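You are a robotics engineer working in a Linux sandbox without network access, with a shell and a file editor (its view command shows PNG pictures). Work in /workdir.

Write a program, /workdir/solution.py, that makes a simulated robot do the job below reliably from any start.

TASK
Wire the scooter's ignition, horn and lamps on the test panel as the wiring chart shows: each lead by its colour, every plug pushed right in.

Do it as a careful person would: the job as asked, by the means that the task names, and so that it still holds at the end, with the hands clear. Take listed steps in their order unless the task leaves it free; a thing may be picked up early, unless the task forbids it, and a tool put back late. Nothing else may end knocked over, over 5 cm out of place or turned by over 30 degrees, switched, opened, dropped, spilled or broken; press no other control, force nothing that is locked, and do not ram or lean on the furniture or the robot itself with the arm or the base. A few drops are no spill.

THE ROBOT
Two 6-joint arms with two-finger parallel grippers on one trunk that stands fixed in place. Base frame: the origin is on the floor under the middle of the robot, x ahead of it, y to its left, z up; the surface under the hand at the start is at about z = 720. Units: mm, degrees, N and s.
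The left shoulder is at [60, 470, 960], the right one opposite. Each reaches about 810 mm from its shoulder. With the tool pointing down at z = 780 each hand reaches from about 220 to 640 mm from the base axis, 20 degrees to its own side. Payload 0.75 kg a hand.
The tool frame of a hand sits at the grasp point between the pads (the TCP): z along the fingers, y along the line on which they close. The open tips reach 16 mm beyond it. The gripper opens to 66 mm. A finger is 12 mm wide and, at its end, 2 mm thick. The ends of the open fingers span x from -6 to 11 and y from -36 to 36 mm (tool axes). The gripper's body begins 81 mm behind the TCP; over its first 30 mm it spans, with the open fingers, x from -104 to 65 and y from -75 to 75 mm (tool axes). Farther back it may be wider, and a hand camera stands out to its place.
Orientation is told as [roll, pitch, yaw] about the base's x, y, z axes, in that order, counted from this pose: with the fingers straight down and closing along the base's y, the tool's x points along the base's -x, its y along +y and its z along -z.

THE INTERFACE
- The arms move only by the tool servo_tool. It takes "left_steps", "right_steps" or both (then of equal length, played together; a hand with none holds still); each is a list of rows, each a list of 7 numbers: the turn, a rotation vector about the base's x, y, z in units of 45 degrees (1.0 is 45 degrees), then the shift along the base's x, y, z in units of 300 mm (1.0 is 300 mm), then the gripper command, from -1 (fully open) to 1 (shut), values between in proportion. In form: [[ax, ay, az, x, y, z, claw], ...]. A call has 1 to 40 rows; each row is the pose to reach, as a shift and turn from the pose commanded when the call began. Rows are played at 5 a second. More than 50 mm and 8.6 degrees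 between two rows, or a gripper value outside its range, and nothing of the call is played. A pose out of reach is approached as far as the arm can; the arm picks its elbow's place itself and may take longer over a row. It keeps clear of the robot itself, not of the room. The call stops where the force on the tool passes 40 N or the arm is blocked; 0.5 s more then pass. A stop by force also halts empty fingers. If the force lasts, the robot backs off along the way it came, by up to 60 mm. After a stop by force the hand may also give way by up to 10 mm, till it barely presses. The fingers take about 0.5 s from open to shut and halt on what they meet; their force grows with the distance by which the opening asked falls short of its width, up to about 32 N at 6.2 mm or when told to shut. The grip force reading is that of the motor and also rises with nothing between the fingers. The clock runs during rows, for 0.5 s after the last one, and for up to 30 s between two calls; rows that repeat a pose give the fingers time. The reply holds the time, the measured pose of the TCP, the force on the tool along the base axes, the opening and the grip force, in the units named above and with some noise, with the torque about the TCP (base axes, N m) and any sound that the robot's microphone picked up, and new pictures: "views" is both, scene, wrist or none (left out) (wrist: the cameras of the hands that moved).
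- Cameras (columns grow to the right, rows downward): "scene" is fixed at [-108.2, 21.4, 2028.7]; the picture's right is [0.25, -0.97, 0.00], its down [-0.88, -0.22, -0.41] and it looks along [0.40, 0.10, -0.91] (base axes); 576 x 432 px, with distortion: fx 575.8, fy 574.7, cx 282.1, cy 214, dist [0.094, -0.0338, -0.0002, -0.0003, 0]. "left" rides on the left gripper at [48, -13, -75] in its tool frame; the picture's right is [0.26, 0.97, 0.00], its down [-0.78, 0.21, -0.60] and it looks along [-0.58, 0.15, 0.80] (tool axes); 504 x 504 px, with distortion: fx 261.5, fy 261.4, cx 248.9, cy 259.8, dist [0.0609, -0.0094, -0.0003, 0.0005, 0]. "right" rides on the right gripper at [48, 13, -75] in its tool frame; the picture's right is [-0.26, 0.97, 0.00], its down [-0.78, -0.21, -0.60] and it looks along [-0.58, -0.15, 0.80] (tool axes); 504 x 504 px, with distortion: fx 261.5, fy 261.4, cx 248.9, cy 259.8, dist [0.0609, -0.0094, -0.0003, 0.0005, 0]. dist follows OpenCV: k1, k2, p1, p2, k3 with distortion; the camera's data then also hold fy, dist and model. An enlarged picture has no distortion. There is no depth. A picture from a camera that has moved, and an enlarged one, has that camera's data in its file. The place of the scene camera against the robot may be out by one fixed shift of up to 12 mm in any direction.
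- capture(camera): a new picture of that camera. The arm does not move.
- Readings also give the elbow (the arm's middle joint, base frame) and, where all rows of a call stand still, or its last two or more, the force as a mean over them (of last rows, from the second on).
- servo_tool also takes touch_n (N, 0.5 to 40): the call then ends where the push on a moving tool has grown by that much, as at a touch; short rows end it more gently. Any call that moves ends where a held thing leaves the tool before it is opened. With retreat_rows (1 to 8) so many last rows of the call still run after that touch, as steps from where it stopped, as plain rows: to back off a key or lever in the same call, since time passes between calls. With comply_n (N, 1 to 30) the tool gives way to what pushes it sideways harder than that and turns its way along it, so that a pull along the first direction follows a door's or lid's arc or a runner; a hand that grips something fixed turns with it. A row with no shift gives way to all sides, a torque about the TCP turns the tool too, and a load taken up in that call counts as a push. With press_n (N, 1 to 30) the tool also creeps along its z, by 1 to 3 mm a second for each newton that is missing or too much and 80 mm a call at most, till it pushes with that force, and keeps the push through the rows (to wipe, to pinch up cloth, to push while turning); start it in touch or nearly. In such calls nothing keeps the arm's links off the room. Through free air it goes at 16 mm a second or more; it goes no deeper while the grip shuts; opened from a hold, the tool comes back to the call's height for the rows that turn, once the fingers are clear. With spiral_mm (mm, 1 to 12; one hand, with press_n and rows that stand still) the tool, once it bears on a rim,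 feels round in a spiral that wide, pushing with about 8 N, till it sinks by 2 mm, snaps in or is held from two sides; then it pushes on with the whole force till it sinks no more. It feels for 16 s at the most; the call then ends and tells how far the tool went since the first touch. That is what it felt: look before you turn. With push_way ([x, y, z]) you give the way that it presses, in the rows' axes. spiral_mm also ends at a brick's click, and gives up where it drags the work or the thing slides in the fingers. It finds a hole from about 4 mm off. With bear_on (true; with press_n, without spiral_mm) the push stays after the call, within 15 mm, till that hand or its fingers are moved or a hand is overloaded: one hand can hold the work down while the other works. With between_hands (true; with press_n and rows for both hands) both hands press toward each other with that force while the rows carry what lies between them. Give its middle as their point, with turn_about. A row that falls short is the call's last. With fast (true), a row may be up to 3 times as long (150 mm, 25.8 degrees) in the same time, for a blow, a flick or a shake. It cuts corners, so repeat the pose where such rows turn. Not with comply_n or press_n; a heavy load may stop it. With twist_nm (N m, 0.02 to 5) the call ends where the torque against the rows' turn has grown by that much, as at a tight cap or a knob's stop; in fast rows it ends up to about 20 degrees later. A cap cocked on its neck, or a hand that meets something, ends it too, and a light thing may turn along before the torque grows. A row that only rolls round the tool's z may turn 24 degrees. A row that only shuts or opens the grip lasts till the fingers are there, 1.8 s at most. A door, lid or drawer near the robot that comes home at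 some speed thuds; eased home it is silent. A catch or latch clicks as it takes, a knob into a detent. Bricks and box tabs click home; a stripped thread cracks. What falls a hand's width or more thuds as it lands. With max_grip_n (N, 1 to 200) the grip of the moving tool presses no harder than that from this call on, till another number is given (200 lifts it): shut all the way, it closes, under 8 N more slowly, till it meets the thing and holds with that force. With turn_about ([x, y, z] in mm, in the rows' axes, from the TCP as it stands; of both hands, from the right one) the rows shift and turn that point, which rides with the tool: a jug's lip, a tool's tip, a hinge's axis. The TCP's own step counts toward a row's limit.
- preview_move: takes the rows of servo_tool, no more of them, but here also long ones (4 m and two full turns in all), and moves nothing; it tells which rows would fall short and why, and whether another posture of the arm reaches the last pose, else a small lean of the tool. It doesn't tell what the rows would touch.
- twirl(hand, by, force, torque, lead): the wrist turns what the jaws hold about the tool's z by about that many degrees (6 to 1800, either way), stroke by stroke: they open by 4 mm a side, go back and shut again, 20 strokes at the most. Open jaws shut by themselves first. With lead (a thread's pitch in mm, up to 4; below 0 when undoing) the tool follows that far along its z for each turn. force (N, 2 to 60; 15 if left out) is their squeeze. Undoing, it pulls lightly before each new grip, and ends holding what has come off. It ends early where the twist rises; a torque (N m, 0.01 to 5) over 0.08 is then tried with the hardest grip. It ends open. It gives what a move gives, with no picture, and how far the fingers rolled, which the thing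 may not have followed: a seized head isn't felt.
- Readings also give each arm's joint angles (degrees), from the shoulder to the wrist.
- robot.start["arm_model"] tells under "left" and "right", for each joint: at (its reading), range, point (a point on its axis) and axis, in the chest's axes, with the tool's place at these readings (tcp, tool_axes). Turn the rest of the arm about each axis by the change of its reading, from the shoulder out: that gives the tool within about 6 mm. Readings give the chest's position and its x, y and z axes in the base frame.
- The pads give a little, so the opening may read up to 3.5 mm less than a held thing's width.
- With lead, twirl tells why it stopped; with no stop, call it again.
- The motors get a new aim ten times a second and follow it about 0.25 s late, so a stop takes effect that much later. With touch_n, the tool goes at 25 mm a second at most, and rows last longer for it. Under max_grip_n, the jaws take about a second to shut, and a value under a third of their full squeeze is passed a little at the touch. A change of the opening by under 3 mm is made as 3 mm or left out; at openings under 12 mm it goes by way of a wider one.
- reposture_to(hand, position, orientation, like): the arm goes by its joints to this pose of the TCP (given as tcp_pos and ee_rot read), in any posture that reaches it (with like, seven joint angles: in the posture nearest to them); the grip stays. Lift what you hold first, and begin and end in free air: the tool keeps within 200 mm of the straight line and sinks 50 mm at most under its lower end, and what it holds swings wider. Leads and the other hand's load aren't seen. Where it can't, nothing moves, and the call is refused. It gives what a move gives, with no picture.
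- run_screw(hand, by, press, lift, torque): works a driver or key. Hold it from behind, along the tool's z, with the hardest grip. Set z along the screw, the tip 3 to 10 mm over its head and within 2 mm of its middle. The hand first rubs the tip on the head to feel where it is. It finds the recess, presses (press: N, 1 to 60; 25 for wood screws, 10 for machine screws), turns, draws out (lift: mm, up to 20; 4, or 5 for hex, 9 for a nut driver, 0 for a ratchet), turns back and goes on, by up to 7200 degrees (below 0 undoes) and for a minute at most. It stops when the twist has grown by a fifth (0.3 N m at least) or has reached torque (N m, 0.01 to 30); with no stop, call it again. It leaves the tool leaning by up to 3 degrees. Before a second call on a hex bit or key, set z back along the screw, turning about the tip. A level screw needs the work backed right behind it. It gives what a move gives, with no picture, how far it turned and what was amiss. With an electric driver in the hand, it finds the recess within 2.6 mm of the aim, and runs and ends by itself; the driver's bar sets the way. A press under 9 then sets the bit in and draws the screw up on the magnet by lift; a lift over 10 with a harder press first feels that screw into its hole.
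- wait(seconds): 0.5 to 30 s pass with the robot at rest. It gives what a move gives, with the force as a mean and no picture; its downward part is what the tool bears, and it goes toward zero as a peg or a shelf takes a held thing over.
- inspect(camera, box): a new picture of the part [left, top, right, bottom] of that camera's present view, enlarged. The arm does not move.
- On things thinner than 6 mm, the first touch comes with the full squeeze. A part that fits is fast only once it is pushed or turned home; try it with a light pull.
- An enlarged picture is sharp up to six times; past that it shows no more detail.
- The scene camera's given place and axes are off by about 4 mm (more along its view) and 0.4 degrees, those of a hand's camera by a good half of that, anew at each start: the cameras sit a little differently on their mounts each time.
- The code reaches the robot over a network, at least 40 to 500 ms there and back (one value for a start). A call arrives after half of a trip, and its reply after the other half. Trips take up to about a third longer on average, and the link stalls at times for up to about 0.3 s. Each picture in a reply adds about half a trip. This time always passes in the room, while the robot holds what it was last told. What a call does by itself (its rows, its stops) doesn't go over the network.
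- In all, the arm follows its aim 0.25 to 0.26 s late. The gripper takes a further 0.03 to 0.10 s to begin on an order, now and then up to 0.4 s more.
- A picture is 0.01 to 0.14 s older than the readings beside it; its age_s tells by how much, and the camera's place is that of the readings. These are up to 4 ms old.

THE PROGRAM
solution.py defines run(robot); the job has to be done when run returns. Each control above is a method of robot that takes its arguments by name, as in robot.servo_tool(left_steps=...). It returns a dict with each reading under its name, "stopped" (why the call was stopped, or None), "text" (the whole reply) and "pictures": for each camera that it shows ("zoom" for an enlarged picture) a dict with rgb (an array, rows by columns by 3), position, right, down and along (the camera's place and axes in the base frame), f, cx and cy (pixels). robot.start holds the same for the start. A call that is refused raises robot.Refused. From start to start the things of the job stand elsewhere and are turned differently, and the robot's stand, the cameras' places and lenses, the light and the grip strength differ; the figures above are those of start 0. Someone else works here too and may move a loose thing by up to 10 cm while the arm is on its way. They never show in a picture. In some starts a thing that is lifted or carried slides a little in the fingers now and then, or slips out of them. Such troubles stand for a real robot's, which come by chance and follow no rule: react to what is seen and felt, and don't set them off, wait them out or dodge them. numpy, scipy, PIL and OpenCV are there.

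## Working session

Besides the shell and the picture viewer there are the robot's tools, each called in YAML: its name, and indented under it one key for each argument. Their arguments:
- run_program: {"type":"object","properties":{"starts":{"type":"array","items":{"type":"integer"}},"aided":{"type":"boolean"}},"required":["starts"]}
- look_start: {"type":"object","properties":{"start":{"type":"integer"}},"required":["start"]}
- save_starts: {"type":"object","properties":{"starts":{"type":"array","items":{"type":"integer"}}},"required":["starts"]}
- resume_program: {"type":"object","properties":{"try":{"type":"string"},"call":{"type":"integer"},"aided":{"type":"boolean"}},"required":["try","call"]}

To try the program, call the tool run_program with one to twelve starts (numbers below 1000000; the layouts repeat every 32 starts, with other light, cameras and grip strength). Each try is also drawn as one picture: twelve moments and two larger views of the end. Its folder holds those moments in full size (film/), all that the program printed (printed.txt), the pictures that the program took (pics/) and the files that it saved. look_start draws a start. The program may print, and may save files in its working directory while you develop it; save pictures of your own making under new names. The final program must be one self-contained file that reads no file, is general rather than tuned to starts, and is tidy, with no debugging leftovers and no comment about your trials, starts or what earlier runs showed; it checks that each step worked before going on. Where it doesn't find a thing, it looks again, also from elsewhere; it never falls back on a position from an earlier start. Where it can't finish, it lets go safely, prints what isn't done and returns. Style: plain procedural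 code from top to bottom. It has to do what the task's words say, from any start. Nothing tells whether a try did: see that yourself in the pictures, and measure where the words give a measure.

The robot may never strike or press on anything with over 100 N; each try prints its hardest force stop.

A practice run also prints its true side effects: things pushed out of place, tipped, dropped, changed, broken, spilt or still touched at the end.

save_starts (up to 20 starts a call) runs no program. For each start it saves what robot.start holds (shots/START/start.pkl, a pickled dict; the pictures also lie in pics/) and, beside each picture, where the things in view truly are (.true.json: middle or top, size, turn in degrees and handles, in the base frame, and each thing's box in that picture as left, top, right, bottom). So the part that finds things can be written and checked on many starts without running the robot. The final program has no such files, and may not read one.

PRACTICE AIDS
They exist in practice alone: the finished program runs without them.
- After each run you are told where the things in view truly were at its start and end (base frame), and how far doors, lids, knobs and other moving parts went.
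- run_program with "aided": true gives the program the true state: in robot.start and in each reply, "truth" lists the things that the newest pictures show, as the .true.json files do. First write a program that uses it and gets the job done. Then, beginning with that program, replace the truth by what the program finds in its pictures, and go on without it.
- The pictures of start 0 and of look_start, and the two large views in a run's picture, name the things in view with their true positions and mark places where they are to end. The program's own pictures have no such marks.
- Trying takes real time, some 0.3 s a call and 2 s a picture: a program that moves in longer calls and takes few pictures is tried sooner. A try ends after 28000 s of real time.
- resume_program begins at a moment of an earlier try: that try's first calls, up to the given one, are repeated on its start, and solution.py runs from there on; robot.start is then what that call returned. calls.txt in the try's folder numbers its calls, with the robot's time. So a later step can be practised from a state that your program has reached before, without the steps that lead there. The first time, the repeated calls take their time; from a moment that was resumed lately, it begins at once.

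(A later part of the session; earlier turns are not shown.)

```bash
cd /workdir; sed -n 318,362p job.py; cat plug.py
```

```text
    note(hand, 'down', twist(inv(G) @ tool(hand)))  # DEBUG
    set_opening(hand, 0, rows=4)
    state[hand].update(plug=inv(tool(hand)) @ P, clearness=0)
    glide(hand, raised(G, 30), step=12)
    return check_hold(hand, colour)


def pick(hand, colour, P, socket):
    """Take the plug that was seen at P, and tell whether it came."""
    call_up(hand)
    for attempt in range(3):
        price, plan = plan_grasp(hand, P, socket)
        note(hand, 'grasp', price, plan, P[:3, 3], heading_of(P[:3, 2]))  # DEBUG
        if plan is None:
            return False
        state[hand]['opening'], *grip = plan
        planned = P
        travel(hand, hover(grasp_pose(P, *grip), 40), 110 if attempt == 0 else -100)
        P = measure_plug(hand, colour, P, 5, 0.2)
        if P is None:
            return False
        if norm(P[:3, 3] - planned[:3, 3]) < 6 and P[:3, 2] @ planned[:3, 2] > 0.99:
            break
    glide(hand, hover(grasp_pose(P, *grip), 9), step=10)
    P = measure_plug(hand, colour, P, 2, 0.1)
    return P is not None and close_on(hand, colour, P, grasp_pose(P, *grip))


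def carry(hand, colour, T):
    """Bring the held plug to where the tool is at T, and tell whether it is there and still held."""
    H = state[hand]['plug']
    start, end = (apply(pose, H[:3, 3])[:2] for pose in (tool(hand), T))
    route = np.c_[np.linspace(start, end, 12), np.zeros(12)]
    loops = [(*SOCKETS[socket][:2], 7, 7, 7, 1) for socket, lead in state['seated'].items() if lead != colour]
    level = 75 if distance_to(loops, route).min() < 35 else 40 if distance_to(FIXTURES[1:2], route + PLATE_Z * UP).min() < 10 else -20
    return travel(hand, T, level if norm(end - start) > 20 else -100, [apply(H, PIN_TIP * UP)]) and check_hold(hand, colour)


# ---------------------------------------------------------------- putting a plug down for a better hold

RESTS = [(-150, y) for y in range(-240, 241, 40)] + [(x, y) for x in (-90, -45, 0, 45, 90) for y in (-245, 245)]


def plan_rest(hand, colour, socket):
    """Where on the board to put the held plug: the tool's pose there, and the angle at which this hand is to take it again.


# ---------------------------------------------------------------- outlines

def sample(image, uv):
    uv = uv.astype(np.float32).reshape(len(uv), -1, 2)
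    return cv2.remap(image, uv, None, cv2.INTER_LINEAR)


def spaced(lines):
    """Points along lines given as (start, end, count), and the lines' directions there."""
    return np.array([(a + (b - a) * s, unit(b - a)) for a, b, n in lines for s in (np.arange(n) + 0.7) / (n + 0.4)]).transpose(1, 0, 2)


def find_edges(pic, points, ways, reach):
    """The strongest edges within reach mm of the given edge points: pixels, normals, strengths and pixels to the mm."""
    uv = pixels(pic, points)
    along = pixels(pic, points + ways) - uv
    along /= norm(along, axis=1)[:, None] + 1e-9
    normal = along[:, ::-1] * [1, -1]
    scale = pic['f'] / norm(points.mean(0) - pic['T'][:3, 3])
    reach = max(reach * scale, 1.2)
    offsets = np.arange(-np.ceil(reach) - 3, np.ceil(reach) + 3.1, 0.5)
    across = uv[:, None] + normal[:, None] * offsets[:, None]
    image = np.sqrt(pic['rgb'].astype(np.float32))
    profile = np.mean([sample(image, across + along[:, None] * s * scale) for s in (-0.6, -0.3, 0, 0.3, 0.6)], 0)
    slope = norm(gaussian_filter1d(profile, 1.5, axis=1, order=1), axis=2)
    crest = (slope[:, 1:-1] >= slope[:, 2:]) & (slope[:, 1:-1] > slope[:, :-2])
    i = (np.sqrt(slope[:, 1:-1]) * crest * np.exp(-0.7 * (offsets[1:-1] / reach) ** 2)).argmax(1) + 1
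    a, b, c = (slope[np.arange(len(i)), i + k] for k in (-1, 0, 1))
    shift = offsets[i] + np.clip(0.25 * (a - c) / (a - 2 * b + c - 1e-9), -0.5, 0.5)
    return uv + normal * shift[:, None], normal, b, scale


def fit_outline(pics, outline, P, spread, reaches):
    """Fit a thing's pose to its edges in the pictures. Gives the pose and the share of its edges that were met."""
    v, prior = np.zeros(6), 1 / np.array(spread, float)
    for reach in reaches:
        pose, seen = P @ nudge(v), []
        for pic in pics:
            points, ways = outline(apply(inv(pose), pic['T'][:3, 3]))
            seen.append((pic, points, *find_edges(pic, apply(pose, points), ways @ pose[:3, :3].T, reach)))

        def misses(v):
            return np.concatenate([((pixels(pic, apply(P @ nudge(v), points)) - uv) * normal).sum(1) / np.hypot(0.3, 0.06 * scale)
                                   for pic, points, uv, normal, _, scale in seen])

        clear = np.clip(np.concatenate([s[4] for s in seen]) / 0.2 - 0.3, 0, 1)
        for tolerance in np.array([5, 3, 2]) * max(reach, 0.6):
            weight = clear / np.sqrt(1 + (misses(v) / tolerance) ** 4)
            A = np.vstack([jacobian(misses, v, [0.01] * 6) * weight[:, None], np.diag(prior)])
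            v = v - np.linalg.lstsq(A, np.r_[weight * misses(v), prior * v], rcond=None)[0]
    return P @ nudge(v), float(np.mean(clear / (1 + (misses(v) / 1.6) ** 4)))


def finger_outline(eye):
    corners = np.array([[12.2, 47.2, -6], [8.9, 33.35, 16], [-1.4, 33.25, 16], [-9.3, 35.45, -6]])
    return spaced([(a * [1, s, 1], b * [1, s, 1], n) for s in (-1, 1) for a, b, n in zip(corners, corners[1:], (8, 5, 8))])


def find_fingers(hand, pics):
    """Correct the camera's place on the hand by the open fingertips, which stay dark in all the pictures."""
    dark = np.max([cv2.GaussianBlur(pic['rgb'], (0, 0), 0.6).mean(2) for pic in pics], 0).clip(0, 100).astype(np.float32)
    pic = dict(pics[0], rgb=cv2.merge([dark] * 3), T=state[hand]['mount'])
    points, ways = finger_outline(None)
    outward = np.cross(ways, points - pic['T'][:3, 3]) * np.sign(points[:, 1:2])
    outward /= norm(outward, axis=1)[:, None]
    shifts = np.mgrid[-8:8.1:0.7, -8:8.1:0.7, -8:8.1:2].reshape(3, -1).T @ pic['T'][:3, :3].T
    outer, inner = (sample(dark, pixels(pic, shifts[:, None] + points + s * outward)) for s in (1, -1))
    start = frame(p=shifts[np.abs((outer - inner).mean(1)).argmax()])
    P, share = fit_outline([pic], finger_outline, start, [0.3] * 3 + [3] * 3, [1, 0.7, 0.5])
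    if share > 0.5:
        tip = apply(inv(pic['T']) @ P, FINGERTIP)
        calibrate(hand, lambda x: (apply(inv(tool_camera(hand, x)), FINGERTIP) - tip) / [0.2, 0.2, 0.7])
    note(hand, 'fingers', share, state['x'][arm_part(hand)][:24], state['x'][:6])  # DEBUG


# ---------------------------------------------------------------- plugs
# A plug's frame sits in the middle of its eight-sided body, z toward the pin, x out of one of the flats.

RADIUS, BODY, PIN_TIP, TAIL = 6.5, 12.5, 26.5, 22.5
FINGERTIP = np.array([3.7, 0.0, 16.0])
HUES = {'red': (3, 10, 0.5), 'yellow': (48, 7, 0.6), 'green': (131, 25, 0.35), 'blue': (221, 11, 0.45), 'purple': (284, 25, 0.35)}
HOPS = [s * np.array(hop) for s in (-1, 1) for hop in [(0, 18, 0, 0, 0, 0), (0, 36, 0, 0, 0, 0), (0, 0, 0, 8, 0, 0), (0, 0, 0, 0, 0, 3.5), (0, 0, 0, 0, 0, 7)]]


def colour_map(rgb, colour):
    """How much each pixel looks like a lead of this colour, from 0 to 1."""
    hue, saturation, value = cv2.split(cv2.cvtColor(cv2.GaussianBlur(rgb, (0, 0), 0.7).astype(np.float32) / 255, cv2.COLOR_RGB2HSV))
    if colour == 'white':
        return np.clip((0.26 - saturation) / 0.08, 0, 1) * np.clip((value - 0.42) / 0.2, 0, 1)
    middle, width, least = HUES[colour]
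    return (np.clip((width - np.abs(wrap(hue - middle))) / 4 + 0.5, 0, 1) * np.clip((saturation - least) / 0.15 + 0.5, 0, 1)
            * np.clip((value - 0.1) / 0.08, 0, 1))


def heading_of(v):
    return np.degrees(np.arctan2(v[1], v[0]))


def plug_frame(centre, axis, up=UP):
    side = unit(np.cross(axis, up + np.array([1e-6, 2e-6, 0])))
    return frame(np.c_[np.cross(side, axis), side, axis], centre)


def lying_plug(x, y, z, heading):
    return plug_frame((x, y, z), zyz(heading, 90)[:, 2])


def plug_outline(eye):
    """The edges of a plug that are seen from this place in its frame."""
    flats = np.array([zyz(45 * i, 90)[:, 2] for i in range(8)])
    corners = RADIUS * (flats + np.roll(flats, -1, 0)) / (1 + np.sqrt(0.5))
    facing = flats @ eye - RADIUS > 0.08 * norm(eye)
    end = BODY * UP
    lines = [(corners[i] - end, corners[i] + end, 8) for i in range(8) if facing[i] or facing[i - 7]]
    lines += [(corners[i - 1] + s * end, corners[i] + s * end, 3) for i in range(8) for s in (-1, 1)
              if facing[i] or (s * eye[2] - BODY > 0.35 * norm(eye) and s > 0)]
    side = unit(np.cross(UP, eye))
    for s, length, wide, narrow in ((-1, TAIL - BODY, 4.4, 2.5), (1, PIN_TIP - BODY - 3, 1.5, 1.5)):
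        hidden = max(0, BODY - s * eye[2]) / max(norm(eye[:2]), 1) * RADIUS / length
        if hidden < 0.6:
            for base, top in ((k * wide * side + s * end, k * narrow * side + s * (BODY + length) * UP) for k in (-1, 1)):
                lines.append((base + (top - base) * hidden, top, 3))
            lines += [(PIN_TIP * UP - 0.3 * side, PIN_TIP * UP + 0.3 * side, 2)] * (s > 0)
    return spaced(lines or [(corners[i - 1] - end, corners[i] - end, 3) for i in range(8)])


def plug_likeness(pic, tint, centres, axes):
    """For many poses at once: how much of the plug's shape has the colour, less how much of its surroundings has."""
    inside = [(a, b, 0) for a in (-10, -5, 0, 5, 10) for b in (-5, 0, 5)] + [(-16, 2, 0), (-16, -2, 0), (-20, 0, 0), (-24, 0, 0)]
    outside = [(a, s * b, c) for s in (-1, 1) for a, b, c in
               [(-9, 9.5, 0), (-3, 9.5, 0), (3, 9.5, 0), (9, 9.5, 0), (-16, 6.5, -1), (-21, 5.5, -1), (15, 3.5, 1), (15, 5.5, 1)]]
    a, b, beyond = np.array(inside + outside, float).T[:, :, None]
    view = centres - pic['T'][:3, 3]
    view /= norm(view, axis=1)[:, None]
    side = np.cross(axes, view)
    side /= norm(side, axis=1)[:, None] + 1e-9
    cap = np.cross(view, side) * RADIUS * np.abs((axes * view).sum(1))[:, None]
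    values = sample(tint, pixels(pic, centres[:, None] + a * axes[:, None] + b * side[:, None] + beyond * cap[:, None]))
    return values[:, :len(inside)].mean(1) - values[:, len(inside):].mean(1)


def match_plug(pics, colour, P, spread, sway):
    """The pose near P whose shape fits the colour best. spread: how far its middle may be off (3 x 3); sway: its direction."""
    random = np.random.default_rng(0)
    tints = [cv2.GaussianBlur(colour_map(pic['rgb'], colour), (0, 0), 0.8 * pic['f'] / norm(P[:3, 3] - pic['T'][:3, 3])) for pic in pics]
    guesses = np.r_[P[:3, 3], P[:3, 2]] + np.c_[random.normal(size=(3000, 3)) @ spread, random.normal(size=(3000, 3)) * sway]
    for size in (1.5, 1.0, 0.6, 0.3, 0):
        guesses[:, 3:] /= norm(guesses[:, 3:], axis=1)[:, None]
        scores = np.mean([plug_likeness(pic, tint, guesses[:, :3], guesses[:, 3:]) for pic, tint in zip(pics, tints)], 0)
        best = guesses[np.argsort(-scores)[:40]]
        guesses = np.repeat(best, 25, 0) + random.normal(size=(1000, 6)) * size * [1, 1, 1, 0.08, 0.08, 0.08]
    middle = best[:8].mean(0)
    return plug_frame(middle[:3], unit(middle[3:]), P[:3, 0]), scores.max()


def fit_plug(pic, P, rounds=3):
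    """Fit a plug's edges, starting at P and hopping on from the best fit so far. Gives the pose and the share of edges met."""
    spread = (10, 10, 15, 4, 4, 4)
    best = P, 0
    for hops in [[np.zeros(6)]] + [HOPS] * rounds:
        start = best[0] if best[1] > 0.55 else P
        facing = plug_frame(start[:3, 3], start[:3, 2], pic['T'][:3, 3] - start[:3, 3])
        fits = [fit_outline([pic], plug_outline, facing @ nudge(hop) @ nudge([0, 0, roll, 0, 0, 0]), spread, [2.2, 1.4, 0.8])
                for hop in hops for roll in (-15, 0, 15)]
        fits = [fit for fit in fits if abs(unit(fit[0][:3, 3] - pic['T'][:3, 3]) @ fit[0][:3, 2]) < 0.88]
        fits = [fit_outline([pic], plug_outline, pose, spread, [1.2, 0.7, 0.4]) for pose, _ in sorted(fits, key=lambda fit: -fit[1])[:3]]
        before, best = best[1], max(fits + [best], key=lambda fit: fit[1])
        if best[1] > 0.88 or best[1] < before + 0.01:
            break
    return best


def search_fingers(pic, colour):
    """The likeliest poses of a plug anywhere between the fingers. The picture's pose and these are in the tool's frame."""
    scale = pic['f'] / norm(FINGERTIP - pic['T'][:3, 3])
    image = cv2.GaussianBlur(np.sqrt(pic['rgb'].astype(np.float32)), (0, 0), 0.35 * scale)
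    slopes = [cv2.Sobel(image, -1, *order, scale=scale / 8) for order in ((1, 0), (0, 1))]
    tint = cv2.GaussianBlur(colour_map(pic['rgb'], colour), (0, 0), 0.8 * scale)
    shifts, found = lattice(np.arange(-7, 12, 2), [-0.7, 0, 0.7], np.arange(-22, 16, 0.8)), []
    for angle in range(15, 115, 6):
        P = frame(turn([0, angle, 0]), FINGERTIP)
        points, ways = plug_outline(apply(inv(P), pic['T'][:3, 3]))
        along = pixels(pic, apply(P, points + ways)) - pixels(pic, apply(P, points))
        length = norm(along, axis=1) / scale + 1e-9
        along /= scale * length[:, None]
        du, dv = (sample(slope, pixels(pic, apply(P, shifts[:, None] + points))) for slope in slopes)
        strength = norm(du * along[:, 1:] - dv * along[:, :1], axis=2)
        clear = strength / (strength + norm(du * along[:, :1] + dv * along[:, 1:], axis=2) + 0.4)
        centres = apply(P, shifts)
        score = (clear - 0.25) @ length / 60 + 0.2 * plug_likeness(pic, tint, centres, np.tile(P[:3, 2], (len(shifts), 1)))
        found.append((score.max(), frame(P[:3, :3], centres[score.argmax()])))
    return [P for _, P in sorted(found, key=lambda fit: -fit[0])[:4]]


def spot_plugs(pic, colour):
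    """Rough poses of whatever in the picture may be a plug of this colour, the likeliest first."""
    centre, half = np.array([-45, 0, PLATE_Z]), np.array([200, 480])
    plan = flatten(pic, colour_map(pic['rgb'], colour), centre, half, 1)
    blobs = cv2.GaussianBlur(plan, (0, 0), 4.5) - cv2.GaussianBlur(plan, (0, 0), 13)
    tops = np.argwhere((blobs > 0.2) & (blobs == cv2.dilate(blobs, np.ones((21, 21)))))
    found = []
    for top in sorted(tops, key=lambda top: -blobs[tuple(top)])[:10]:
        place = centre + np.r_[top - half, 0]
        ray = unit(place - pic['T'][:3, 3])
        found.append(match_plug([pic], colour, frame(p=place), 3 * np.eye(3) + 12 * np.outer(ray, ray), (10, 10, 3)))
    return [P for P, score in sorted(found, key=lambda fit: -fit[1]) if score > 0.5]
```

```bash
cd /workdir; cat panel.py; cat dev.py; cat e17.py; cat lib.py; cat log.sh show.py t21.py
```

```text
# ---------------------------------------------------------------- the panel
# Places on the panel are counted from its middle at the level of the sockets: x away from the robot, y to the left.

# Socket: x, y and the type size of the word printed in front of it.
SOCKETS = {
    'MAGNETO IGN': (1, 162, 11.6), 'MAGNETO LIGHT': (1, 122, 11.35), 'COIL IGN': (1, 62, 11.6),
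    'COIL STOP': (1, 22, 10.05), 'HORN HORN': (1, -50, 9.2), 'HEADLAMP HEAD': (1, -140, 9.7),
    'SWITCH IN': (-67, 115, 12.65), 'SWITCH STOP': (-67, 75, 10.05), 'SWITCH HORN': (-67, 35, 9.2),
    'SWITCH HEAD': (-67, -5, 9.7), 'SWITCH TAIL': (-67, -45, 12.7), 'TAIL LAMP TAIL': (-67, -115, 12.7)}
CAPTIONS = {
    'MAGNETO': (-28, 141.9, 11.35), 'COIL': (-28, 42, 14.1), 'HORN': (-28, -50, 11.35),
    'HEADLAMP': (-28, -140, 11.7), 'SWITCH': (-95, 35, 12.7), 'TAIL LAMP': (-95, -135, 14.1)}
PLATE_HALF, PLATE_Z, BOARD_Z, SOCKET_HEIGHT = (105, 195), -20.0, -36.0, 768.0

# Letter: advance and pen strokes, in hundredths of the type size.
GLYPHS = {
    'A': (72, "11 6 33 63 39 63 61 6, 22 23 50 23"),
    'C': (72, "62 51 53 61 39 64 19 56 12 35 19 13 39 5 54 9 63 19"),
    'D': (72, "14 6 14 63 38 63 56 54 61 35 56 15 38 6 14 6"),
    'E': (67, "56 63 14 63 14 6 57 6, 14 35 53 35"),
    'G': (78, "64 52 54 62 39 64 19 56 12 35 19 13 39 5 54 7 65 13 65 31 46 31"),
    'H': (72, "14 6 14 63, 58 6 58 63, 14 35 58 35"),
    'I': (28, "14 6 14 63"),
    'L': (61, "14 63 14 6 52 6"),
    'M': (83, "13 6 13 63 21 63 42 6 62 63 70 63 70 6"),
    'N': (72, "13 6 13 63 17 63 55 6 59 6 59 63"),
    'O': (78, "39 5 19 13 12 35 19 56 39 64 59 56 66 35 59 13 39 5"),
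    'P': (67, "14 6 14 63 42 63 56 55 56 38 42 30 14 30"),
    'R': (72, "14 6 14 63 45 63 59 56 59 40 45 32 14 32, 42 32 59 6"),
    'S': (67, "54 54 45 63 33 64 20 62 13 51 20 40 46 32 56 20 48 8 33 5 19 8 11 17"),
    'T': (61, "7 63 54 63, 30 63 30 6"),
    'W': (94, "9 63 26 6 47 63 68 6 85 63"),
    ' ': (28, "")}


def lettering(word, x, y, size):
    lines, pen = [], 0
    for before, letter in zip(' ' + word, word):
        pen -= {'TA': 7, 'TO': 2}.get(before + letter, 0)
        advance, strokes = GLYPHS[letter]
        lines += [np.array(s.split(), float).reshape(-1, 2) + [pen, 0] for s in strokes.split(',') if s]
        pen += advance
    return [np.c_[x - 0.07 + (s[:, 1] - 34.5) * size / 100, y - (s[:, 0] - pen / 2) * size / 100] for s in lines]


def draw_mark(centre, half, lines, width):
    n = np.round((np.array(half) + 4) * 12).astype(int)
    ink = np.zeros(2 * n + 1, np.uint8)
    points = [np.round(((s - centre[:2]) * 12 + n)[:, ::-1] * 16).astype(np.int32) for s in lines]
    cv2.polylines(ink, points, False, 255, round(width * 12), cv2.LINE_AA, 4)
    return dict(centre=np.array(centre, float), half=np.array(half), ink=ink.astype(np.float32))


def draw_marks():
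    """The socket rings and pieces of the printed words: the landmarks by which a camera finds its place."""
    angles = np.radians(np.arange(0, 361, 15))
    ring = 2.55 * np.c_[np.cos(angles), np.sin(angles)]
    marks = [draw_mark((x, y, 0), (5, 5), [ring + [x, y]], 0.85) for x, y, _ in SOCKETS.values()]
    words = [(name.split()[-1], x - 14, y, size, 0) for name, (x, y, size) in SOCKETS.items()]
    for word, x, y, size, z in words + [(name, *place, PLATE_Z) for name, place in CAPTIONS.items()]:
        lines = lettering(word, x, y, size)
        across = np.vstack(lines)[:, 1]
        cuts = np.linspace(across.min() - 2.5, across.max() + 2.5, max(1, round((np.ptp(across) + 5) / 17)) + 1)
        marks += [draw_mark((x, (a + b) / 2, z), (0.345 * size + 1, (b - a) / 2), lines, 0.13 * size) for a, b in zip(cuts, cuts[1:])]
    return marks


# ---------------------------------------------------------------- pictures

def camera_frame(pic):
    u, _, vt = np.linalg.svd(np.array([pic['right'], pic['down'], pic['along']], float).T)
    return frame(u @ vt, pic['position'])


def pixels(pic, points, T=None):
    T = pic['T'] if T is None else T
    c = (np.asarray(points, float) - T[:3, 3]) @ T[:3, :3]
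    return c[..., :2] / np.maximum(c[..., 2:], 1.0) * pic['f'] + [pic['cx'], pic['cy']]


def flatten(pic, image, centre, half, k, T=None):
    """A level patch as if seen from straight above, k pixels to the mm; rows run along x, columns along y."""
    n = np.round(np.array(half) * k).astype(int)
    K = np.array([[pic['f'], 0, pic['cx']], [0, pic['f'], pic['cy']], [0, 0, 1]])
    plane = np.array([[0, 1 / k, centre[0] - n[0] / k], [1 / k, 0, centre[1] - n[1] / k], [0, 0, centre[2]], [0, 0, 1]])
    H = K @ inv(pic['T'] if T is None else T)[:3] @ plane
    patch = cv2.warpPerspective(image, H, (2 * n[1] + 1, 2 * n[0] + 1), flags=cv2.INTER_LINEAR | cv2.WARP_INVERSE_MAP)
    patch[H[2, 0] * np.arange(2 * n[1] + 1) + H[2, 1] * np.arange(2 * n[0] + 1)[:, None] + H[2, 2] < 1] = 0
    return patch


def peak(score):
    """Offset of the best match from the middle of a score map, and its score."""
    i, j = np.unravel_index(np.argmax(score), score.shape)
    if not (0 < i < score.shape[0] - 1 and 0 < j < score.shape[1] - 1):
        return np.zeros(2), 0.0
    s = score[i - 1:i + 2, j - 1:j + 2].astype(float)
    mixed = (s[2, 2] + s[0, 0] - s[0, 2] - s[2, 0]) / 4
    curve = np.array([[s[0, 1] + s[2, 1] - 2 * s[1, 1], mixed], [mixed, s[1, 0] + s[1, 2] - 2 * s[1, 1]]])
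    step = -np.linalg.pinv(curve) @ [(s[2, 1] - s[0, 1]) / 2, (s[1, 2] - s[1, 0]) / 2]
    return np.array([i, j]) + step.clip(-1, 1) - np.array(score.shape) // 2, s[1, 1]


def match_mark(pic, grey, T, mark, reach, k):
    """Scores of a landmark at all places within reach of where it is expected; None if it cannot be in view."""
    uv = pixels(pic, mark['centre'] + np.array([[0, 0, 0], [1, 0, 0], [0, 1, 0]]), T)
    J = (uv[1:] - uv[0]).T
    scale = np.linalg.svd(J, compute_uv=False)
    margin = (reach - 5) * scale[0]
    if (mark['centre'] - T[:3, 3]) @ T[:3, 2] < 30 or scale[1] < 0.45:
        return None
    if np.any(uv[0] < -margin) or np.any(uv[0] > np.array(grey.shape[::-1]) + margin):
        return None
    blur = inv(J.T @ J) + np.eye(2) * (0.5 if reach > 8 else 0.15) ** 2
    grid = np.stack(np.mgrid[-3 * k:3 * k + 1, -3 * k:3 * k + 1], -1) / k
    kernel = np.exp(-0.5 * np.einsum('abi,ij,abj->ab', grid, inv(blur), grid))
    skip, middle, n = 12 // k, np.array(mark['ink'].shape) // 2, np.round(mark['half'] * k).astype(int)
    ink = cv2.GaussianBlur(mark['ink'], (0, 0), 4 / k)[middle[0] % skip::skip, middle[1] % skip::skip]
    low, high = middle // skip - n, middle // skip + n + 1
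    template = cv2.filter2D(ink, -1, kernel)[low[0]:high[0], low[1]:high[1]]
    patch = flatten(pic, grey, mark['centre'], (n + round(reach * k)) / k, k, T)
    return np.nan_to_num(cv2.matchTemplate(patch, template, cv2.TM_CCOEFF_NORMED)).clip(-1, 1)


def sight_marks(pic, grey, T, reach):
    """Landmarks found in a picture: their places on the panel, and their pixels."""
    k = 2 if reach > 8 else 3 if reach > 3 else 6
    maps = [(mark['centre'], match_mark(pic, grey, T, mark, reach, k)) for mark in state['marks']]
    maps = [(centre, score) for centre, score in maps if score is not None]
    shift = np.zeros(2)
    if reach > 8 and maps:
        votes = sum(cv2.dilate((score - 0.5).clip(0) ** 2, np.ones((13, 13))) for _, score in maps)
        i, j = np.unravel_index(np.argmax(cv2.GaussianBlur(votes, (0, 0), 2)), votes.shape)
        maps = [(centre, np.pad(score, 14)[i:i + 29, j:j + 29]) for centre, score in maps]
        shift = (np.array([i, j]) - np.array(votes.shape) // 2) / k
    found = [(centre, *peak(score)) for centre, score in maps]
    found = [(centre, centre + np.r_[shift + offset / k, 0]) for centre, offset, best in found if best > (0.6 if reach > 3 else 0.75)]
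    found = np.reshape(found, (-1, 2, 3))
    return found[:, 0], pixels(pic, found[:, 1], T)


def locate(pic, spread, reach):
    """Fit the camera's pose to the landmarks. Gives the pose, the root of its weight and the count of landmarks that agree."""
    grey = pic['rgb'].astype(np.float32).mean(2)
    prior = np.linalg.cholesky(inv(spread)).T
    v = np.zeros(6)
    for r in [reach] + [r for r in (7, 3, 1.5) if r < reach]:
        places, uv = sight_marks(pic, grey, pic['T'] @ nudge(v), r)
        if len(places) < 2:
            return None, None, 0
        noise = np.hypot(0.25, 0.08 * pic['f'] / norm(places - pic['T'][:3, 3], axis=1))[:, None]

        def misses(v):
            return ((pixels(pic, places, pic['T'] @ nudge(v)) - uv) / noise).ravel()

        for tolerance in np.repeat([40, 12, 4] if r >= 3 else [4, 2.5], 3):
            distance = norm(misses(v).reshape(-1, 2), axis=1)
            weight = np.repeat(1 / np.sqrt(1 + (distance / tolerance) ** 4), 2)
            A = jacobian(misses, v, [0.01] * 6) * weight[:, None]
            v = v - np.linalg.lstsq(np.vstack([A, prior]), np.r_[weight * misses(v), prior @ v], rcond=None)[0]
    u, s, vt = np.linalg.svd(A, full_matrices=False)
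    pull = -u.T @ (weight * misses(v))
    return pic['T'] @ nudge(v), (s[:, None] * vt, pull), int((distance < 3).sum())


def look(hand, box=(0, 0, 504, 504), need=3):
    """Take a picture with a hand's camera, and correct the calibration by the landmarks in it."""
    pic = dict(state['robot'].inspect(camera=hand, box=[int(b) for b in box])['pictures']['zoom'], hand=hand)
    arm = state[hand]
    q = arm['q'] = inverse(hand, camera_frame(pic) @ inv(arm['mount']))
    rest = np.arange(len(state['x']))[arm_part(hand)][REST]
    fade = np.ones(len(state['x']))
    fade[rest] = min(nearness(hand, q), 0.98)
    state['x'], state['P'] = state['x'] * fade, state['P'] * np.outer(fade, fade)
    state['P'][rest, rest] += (1 - fade[rest] ** 2) * ARM_SPREAD[REST] ** 2
    state['P'][:6, :6] += np.diag([0, 0, 0.02, 0.15, 0.15, 0]) ** 2
    arm['seen_at'] = q

    def camera(x):
        return true_tool(hand, q, x) @ tool_camera(hand, x)

    pic['T'] = camera(state['x'])
    A = jacobian(lambda x: twist(inv(pic['T']) @ camera(x)), state['x'], [0.01] * len(state['x']))
    spread = A @ state['P'] @ A.T
    doubt = np.sqrt(np.trace(spread[:3, :3])) * np.radians(1) * (pic['T'][2, 3] + 100) + np.sqrt(np.trace(spread[3:, 3:]))
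    reach = float(np.clip(2 * doubt + 3, 6, 70))
    T, weight, pic['marks'] = locate(pic, spread * 4, reach)
    if pic['marks'] >= (need if reach < 15 else 6 if reach < 35 else 10):
        calibrate(hand, lambda x: weight[0] @ twist(inv(T) @ camera(x)) - weight[1])
        pic['T'] = camera(state['x'])
    else:
        pic['marks'] = 0
    return pic


def panel_from_afar():
    """The rough place of the blue-grey panel in the scene camera's picture, in the base frame."""
    pic = state['robot'].inspect(camera='scene', box=[0, 0, 576, 432])['pictures']['zoom']
    rgb = cv2.GaussianBlur(pic['rgb'].astype(np.float32), (0, 0), 1)
    blue = np.clip((rgb[..., 2] + rgb[..., 1] - 2 * rgb[..., 0]) / (rgb.sum(2) + 60), -0.1, 0.1)
    centre, k = np.array([500, 0, SOCKET_HEIGHT + PLATE_Z]), 0.25
    plan = flatten(pic, blue, centre, (500, 700), k, camera_frame(pic))
    grid = np.stack(np.mgrid[-40:41, -62:63], -1) / k
    best = (-1, None)
    for yaw in range(-20, 21, 4):
        inside = np.all(np.abs(grid @ turn([0, 0, yaw])[:2, :2]) < PLATE_HALF, -1)
        offset, score = peak(cv2.matchTemplate(plan, inside.astype(np.float32), cv2.TM_CCOEFF_NORMED))
        if score > best[0]:
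            best = score, np.r_[0, 0, yaw, centre[:2] + offset / k, SOCKET_HEIGHT]
    return best[1]


import pickle
np.set_printoptions(precision=2, suppress=True, linewidth=250)
count = [0]
def slim():
    return {k: v for k, v in state.items() if k not in ('robot', 'marks', 'reply')}
def fmt(v):
    if isinstance(v, (float, np.floating)): return '%.2f' % v
    if isinstance(v, (tuple, list)): return '(' + ', '.join(fmt(a) for a in v) + ')'
    if isinstance(v, np.ndarray): return '[' + ' '.join(('%.2f' if np.abs(v).max() < 1.01 else '%.1f') % a for a in v.ravel()) + ']'
    return str(v)
def note(hand, what, *values, pic=None, plug=None):
    r = state['reply']; name = ''
    if pic is not None:
        count[0] += 1; name = 'p%03d' % count[0]
        small = dict(pic); small['png'] = cv2.imencode('.png', small.pop('rgb'))[1].tobytes()
        pickle.dump(dict(pic=small, state=slim(), plug=plug, what=what), open(name + '.pkl', 'wb'))
    print('%6.1f' % r['clock'], hand[0], what, name, *[fmt(v) for v in values], '|', *tool(hand)[:3, 3].round().astype(int), 'q', *state[hand]['q'].round().astype(int), 'g', state[hand]['gap'])
def dump(name='state'):
    pickle.dump(slim(), open(name + '.pkl', 'wb')); print('dumped', name, 'at', state['reply']['clock'])
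def restore(robot, data):
    import base64, zlib
    state.update(pickle.loads(zlib.decompress(base64.b64decode(data)))); state['robot'] = robot; state.setdefault('snaps', 0); state['prices'] = {}; state['marks'] = draw_marks(); take_readings(robot.start)
def scene(centre, half=200):
    pic = state['robot'].inspect(camera='scene', box=[0, 0, 576, 432])['pictures']['zoom'] if 'scenecam' not in state else state['scenecam']
    pic = state['scenecam'] = {k: v for k, v in pic.items() if k != 'rgb'}
    c = apply(nudge(state['x'][:6]), centre)
    u, v = pixels(pic, c, camera_frame(pic)); w = min(half * pic['f'] / norm(c - pic['position']), 288)
    u = np.clip(u, w, 576 - w); v = np.clip(v, .75 * w, 432 - .75 * w)
    note('left', 'scene', pic=state['robot'].inspect(camera='scene', box=[int(u - w), int(v - .75 * w), int(u + w), int(v + .75 * w)])['pictures']['zoom'])


def grab(colour, socket, near):
    state['last seen'][colour] = np.array([*near, BOARD_Z])
    plugs = find_loose_plugs(colour, socket)
    P = min(plugs, key=lambda P: norm(P[:2, 3] - near))
    price, hand = min((plan_grasp(hand, P, socket)[0], hand) for hand in SIDE)
    pick(hand, colour, P, socket)
    return hand

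def watch(hand, target):
    pic = close_up(hand, np.array(target, float), 250); note(hand, 'watch', pic=pic)

def run(robot):
    restore(robot, DATA)
    state['at work'] = 'left'
    hand = grab('green', 'HORN HORN', (60, -253))
    park('left')
    travel('left', frame(attitude(-90, 45), (-140, 250, 160)))
    def see():
        scene((-60, -130, 80), 300); watch('left', (-60, -150, 80))
    for z in (100, 200, 280):
        follow(hand, [bring_to(hand, state[hand]['q'], (*tool(hand)[:2, 3], h)) for h in np.linspace(tool(hand)[2, 3], z, 6)[1:]], hold=3)
        see()
    H = state[hand]['plug']
    T = upright(H, 'HORN HORN', 0, 40)
    for place in ((-160, -150, 280), (-170, -20, 260), (-170, -20, 180), (-165, -60, 120), (-150, -130, 80)):
        travel(hand, frame(T[:3, :3], place), -100)
        see()
    print('RESULT', insert(hand, 'green', 'HORN HORN')); state['seated']['HORN HORN'] = 'green'
    see()
    state['last seen']['green'] = np.array([-150, -20, BOARD_Z])
    print('RESULT', connect('green', 'SWITCH HORN'))
    park(state['at work'])
    scene((-20, 0, 30), 300)
import os
for f in ('core.py','panel.py','plug.py','job.py','dev.py'):
    exec(open('/workdir/'+f).read())
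def load(run,n):
    d=pickle.load(open(f'/workdir/runs/{run}/{n}.pkl','rb')); state.update(d.get('state',{})); 
    if 'marks' not in state: state['marks']=draw_marks()
    pic=d['pic']
    if 'png' in pic: pic['rgb']=cv2.imdecode(np.frombuffer(pic['png'],np.uint8),1)
    pic['plug']=d.get('plug'); pic['what']=d.get('what','')
    return pic
def bright(rgb,g=0.7): return (255*(rgb[:,:,::-1]/255.)**g).astype(np.uint8).copy()
def overlay(pic,P,k=3,half=40,g=0.7):
    im=cv2.resize(bright(pic['rgb'],g),None,fx=k,fy=k,interpolation=cv2.INTER_CUBIC)
    X,_=plug_outline(apply(inv(P),pic['T'][:3,3])); X=np.vstack([X,[[0,0,PIN_TIP]]])
    for u in pixels(pic,apply(P,X)): cv2.circle(im,tuple(((u+.5)*k).astype(int)),1,(255,0,255),-1)
    c=(pixels(pic,P[:3,3])+.5)*k; s=half*k*pic['f']/norm(P[:3,3]-pic['T'][:3,3])
    M=np.array([[s/200,0,c[0]-s],[0,s/200,c[1]-s]])
    return cv2.warpAffine(im,M,(400,400),flags=cv2.WARP_INVERSE_MAP|cv2.INTER_LINEAR)
def sheet(ims,cols,name='m'):
    H=max(i.shape[0] for i in ims);W=max(i.shape[1] for i in ims)
    ims=[np.pad(i,((0,H-i.shape[0]),(0,W-i.shape[1]),(0,0))) for i in ims]
    while len(ims)%cols: ims.append(ims[0]*0)
    cv2.imwrite(f'/workdir/tmp/{name}.png',np.vstack([np.hstack(ims[i:i+cols]) for i in range(0,len(ims),cols)]))
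class Fake: pass
def offline(s):
    import json
    r=Fake(); r.start=pickle.load(open(f'/workdir/shots/{s}/start.pkl','rb')); start_up(r)
    state['x']=np.zeros(66); state['seated']={}; state['prices']={}; state['at work']=None
    state['x'][3:6]=[*CENTRES[s],768]
import json
CENTRES={int(k):v for k,v in json.load(open('/workdir/centres.json')).items()} if os.path.exists('/workdir/centres.json') else {}
#!/bin/bash
# log.sh run [pattern] [width]
grep -E "${2:-RESULT|pushed|lay down|depth|grasp|insertion}" runs/$1/printed.txt | sed -e 's/ it sank and bears again.*/ SANK/' -e 's/the force on the tool passed its limit.*/FORCE/' -e 's/  */ /g' | cut -c1-${3:-130}
import sys
exec(open('/workdir/lib.py').read())
# usage: show.py rundir cols size n n n-m ...
run,cols,size=sys.argv[1],int(sys.argv[2]),int(sys.argv[3])
ims=[]; ns=[]
for a in sys.argv[4:]:
    if a[0].isdigit():
        b=a.split('-'); ns+=['p%03d'%i for i in range(int(b[0]),int(b[-1])+1)]
    else:
        import re
        ns+=[m.group(1) for m in re.finditer(r' %s (p\d\d\d)'%a, open(f'/workdir/runs/{run}/printed.txt').read())]
for n in ns:
    if not os.path.exists(f'/workdir/runs/{run}/{n}.pkl'): continue
    pic=load(run,n); im=bright(pic['rgb'])
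    if pic['plug'] is not None:
        P=pic['plug']; X,_=plug_outline(apply(inv(P),pic['T'][:3,3])); X=np.vstack([X,[[0,0,PIN_TIP]]])
        for u in pixels(pic,apply(P,X)): cv2.circle(im,tuple(np.clip(u+.5,-999,999).astype(int)),1,(255,0,255),-1)
    k=size/im.shape[1]; im=cv2.resize(im,None,fx=k,fy=k,interpolation=cv2.INTER_AREA if k<1 else cv2.INTER_CUBIC)
    cv2.putText(im,n+' '+pic['what'],(3,14),0,0.5,(0,255,255),1); ims.append(im)
sheet(ims,cols)
import sys,re
exec(open('/workdir/lib.py').read())
ims=[]
for run in sys.argv[2:]:
    ns=[m.group(1) for m in re.finditer(r' scene (p\d\d\d)', open(f'/workdir/runs/{run}/printed.txt').read())]
    for i in eval(sys.argv[1]):
        pic=load(run,ns[i]); im=bright(pic['rgb'],0.6); h,w=im.shape[:2]
        ims.append(cv2.resize(im,(640,480),interpolation=cv2.INTER_CUBIC))
sheet(ims,3)
```

```bash
cd /workdir; ls runs | tail -20; ls runs/028_start38 | head -30; python3 t21.py "[12]" 028_start38 028_start55 028_start35 028_start45 028_start49 028_start33; ls runs/*.png | tail
```

```text
019_start2
019_start7
020_start2
021_start2
022_start2
023_start2
024_start1
024_start2
025_start2
026_start2
027_start30
027_start5
028_start33
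028_start35
028_start38
028_start45
028_start49
028_start55
029_start38
030_start38
COIL_IGN.pkl
COIL_STOP.pkl
HEADLAMP_HEAD.pkl
HORN_HORN.pkl
MAGNETO_IGN.pkl
MAGNETO_LIGHT.pkl
SWITCH_HEAD.pkl
SWITCH_HORN.pkl
SWITCH_IN.pkl
SWITCH_STOP.pkl
SWITCH_TAIL.pkl
TAIL_LAMP_TAIL.pkl
calls.txt
film
film.png
learnt.pkl
p001.pkl
p002.pkl
p003.pkl
p004.pkl
p005.pkl
p006.pkl
p007.pkl
p008.pkl
p009.pkl
p010.pkl
p011.pkl
p012.pkl
p013.pkl
p014.pklTraceback (most recent call last):
  File "/workdir/t21.py", line 7, in <module>
    pic=load(run,ns[i]); im=bright(pic['rgb'],0.6); h,w=im.shape[:2]
                 ~~^^^
IndexError: list index out of range
ls: cannot access 'runs/*.png': No such file or directory
```

View /workdir/start0/pics/000_scene.png

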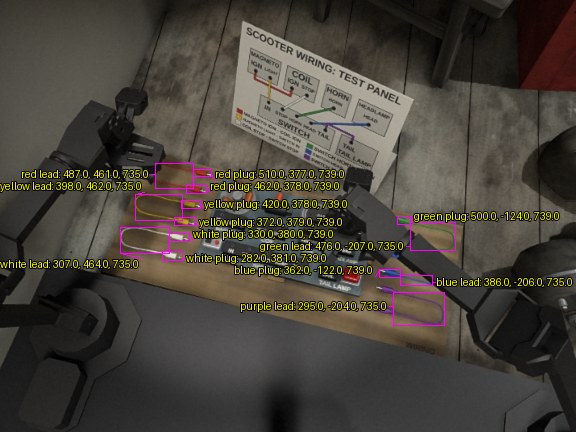

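```bash
cd /workdir; python3 t21.py "[-1]" 028_start38 028_start55 028_start35 028_start45 028_start49 028_start33
```

```text
(no output)
```

View /workdir/tmp/m.png

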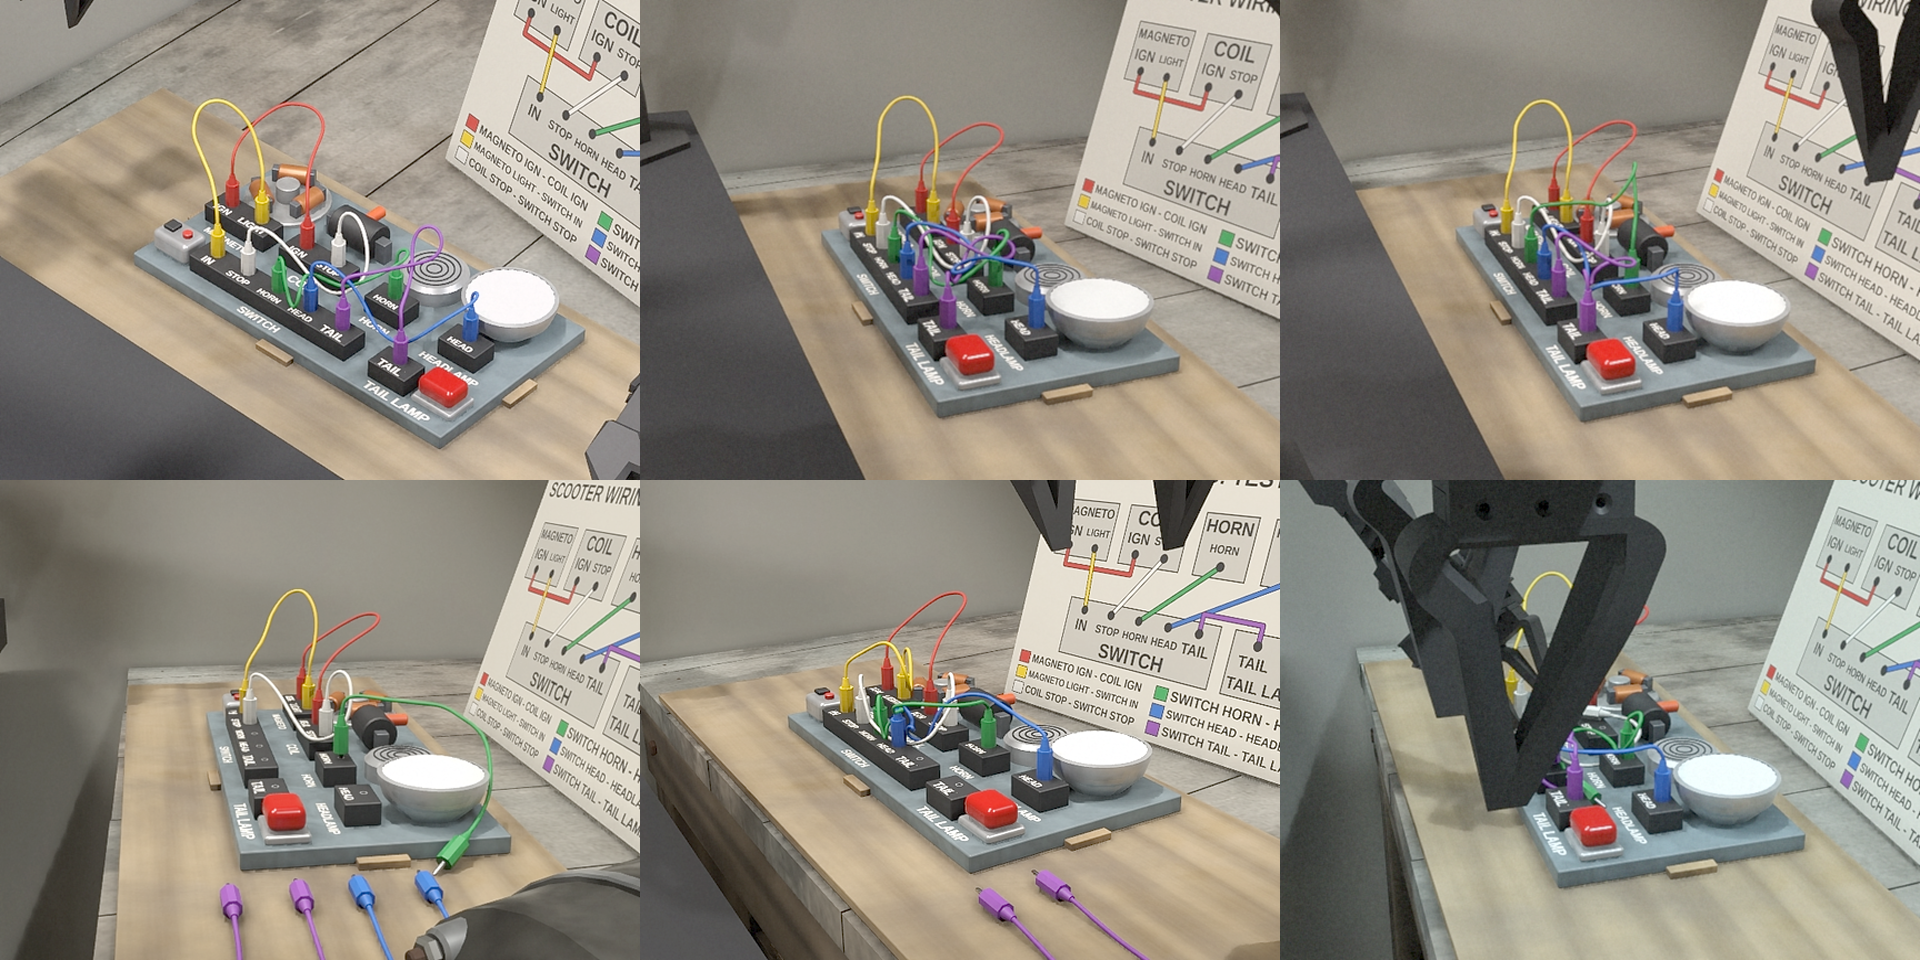

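```bash
cd /workdir; ./log.sh 030_start38 "scene|RESULT|grasp|insertion" 200; python3 show.py 030_start38 4 480 scene
```

```text
 55.1 r grasp 7.66 (32, 50, 0, 0) [61.5 -252.3 -28.8] 90.11 | 34 -280 131 q 42 38 66 -2 65 -2 g 65.9
 82.1 l scene p007 | -143 251 160 q 24 -4 135 -45 77 134 g 65.9
 84.6 l scene p009 | -143 251 160 q 24 -4 135 -45 77 134 g 65.9
 86.9 l scene p011 | -144 251 159 q 24 -4 135 -45 77 134 g 65.9
 93.6 l scene p013 | -144 251 159 q 24 -4 135 -45 76 134 g 65.9
 96.2 l scene p015 | -144 251 159 q 24 -4 135 -45 76 134 g 65.9
 98.1 l scene p017 | -144 251 159 q 24 -4 135 -45 76 134 g 65.9
 100.1 l scene p019 | -144 251 159 q 24 -4 135 -45 76 134 g 65.9
 102.2 l scene p021 | -144 251 159 q 24 -4 135 -45 76 134 g 65.9
 102.2 r insertion 3.44 40 | -151 -131 84 q 74 33 98 -85 26 104 g 12.6
RESULT True
 133.2 l scene p027 | -144 251 158 q 24 -4 135 -45 76 134 g 65.9
 145.1 l grasp 3.59 (24, 56, -12, 1.40) [-126.3 -32.0 -24.6] 118.26 | -144 251 158 q 24 -4 135 -45 76 134 g 65.9
 159.7 l insertion 0.20 35 | -127 -37 17 q -56 40 87 9 73 -5 g 12.6
RESULT True
 194.9 l scene p038 | -135 250 264 q -7 -19 115 -4 85 -8 g 65.7
```

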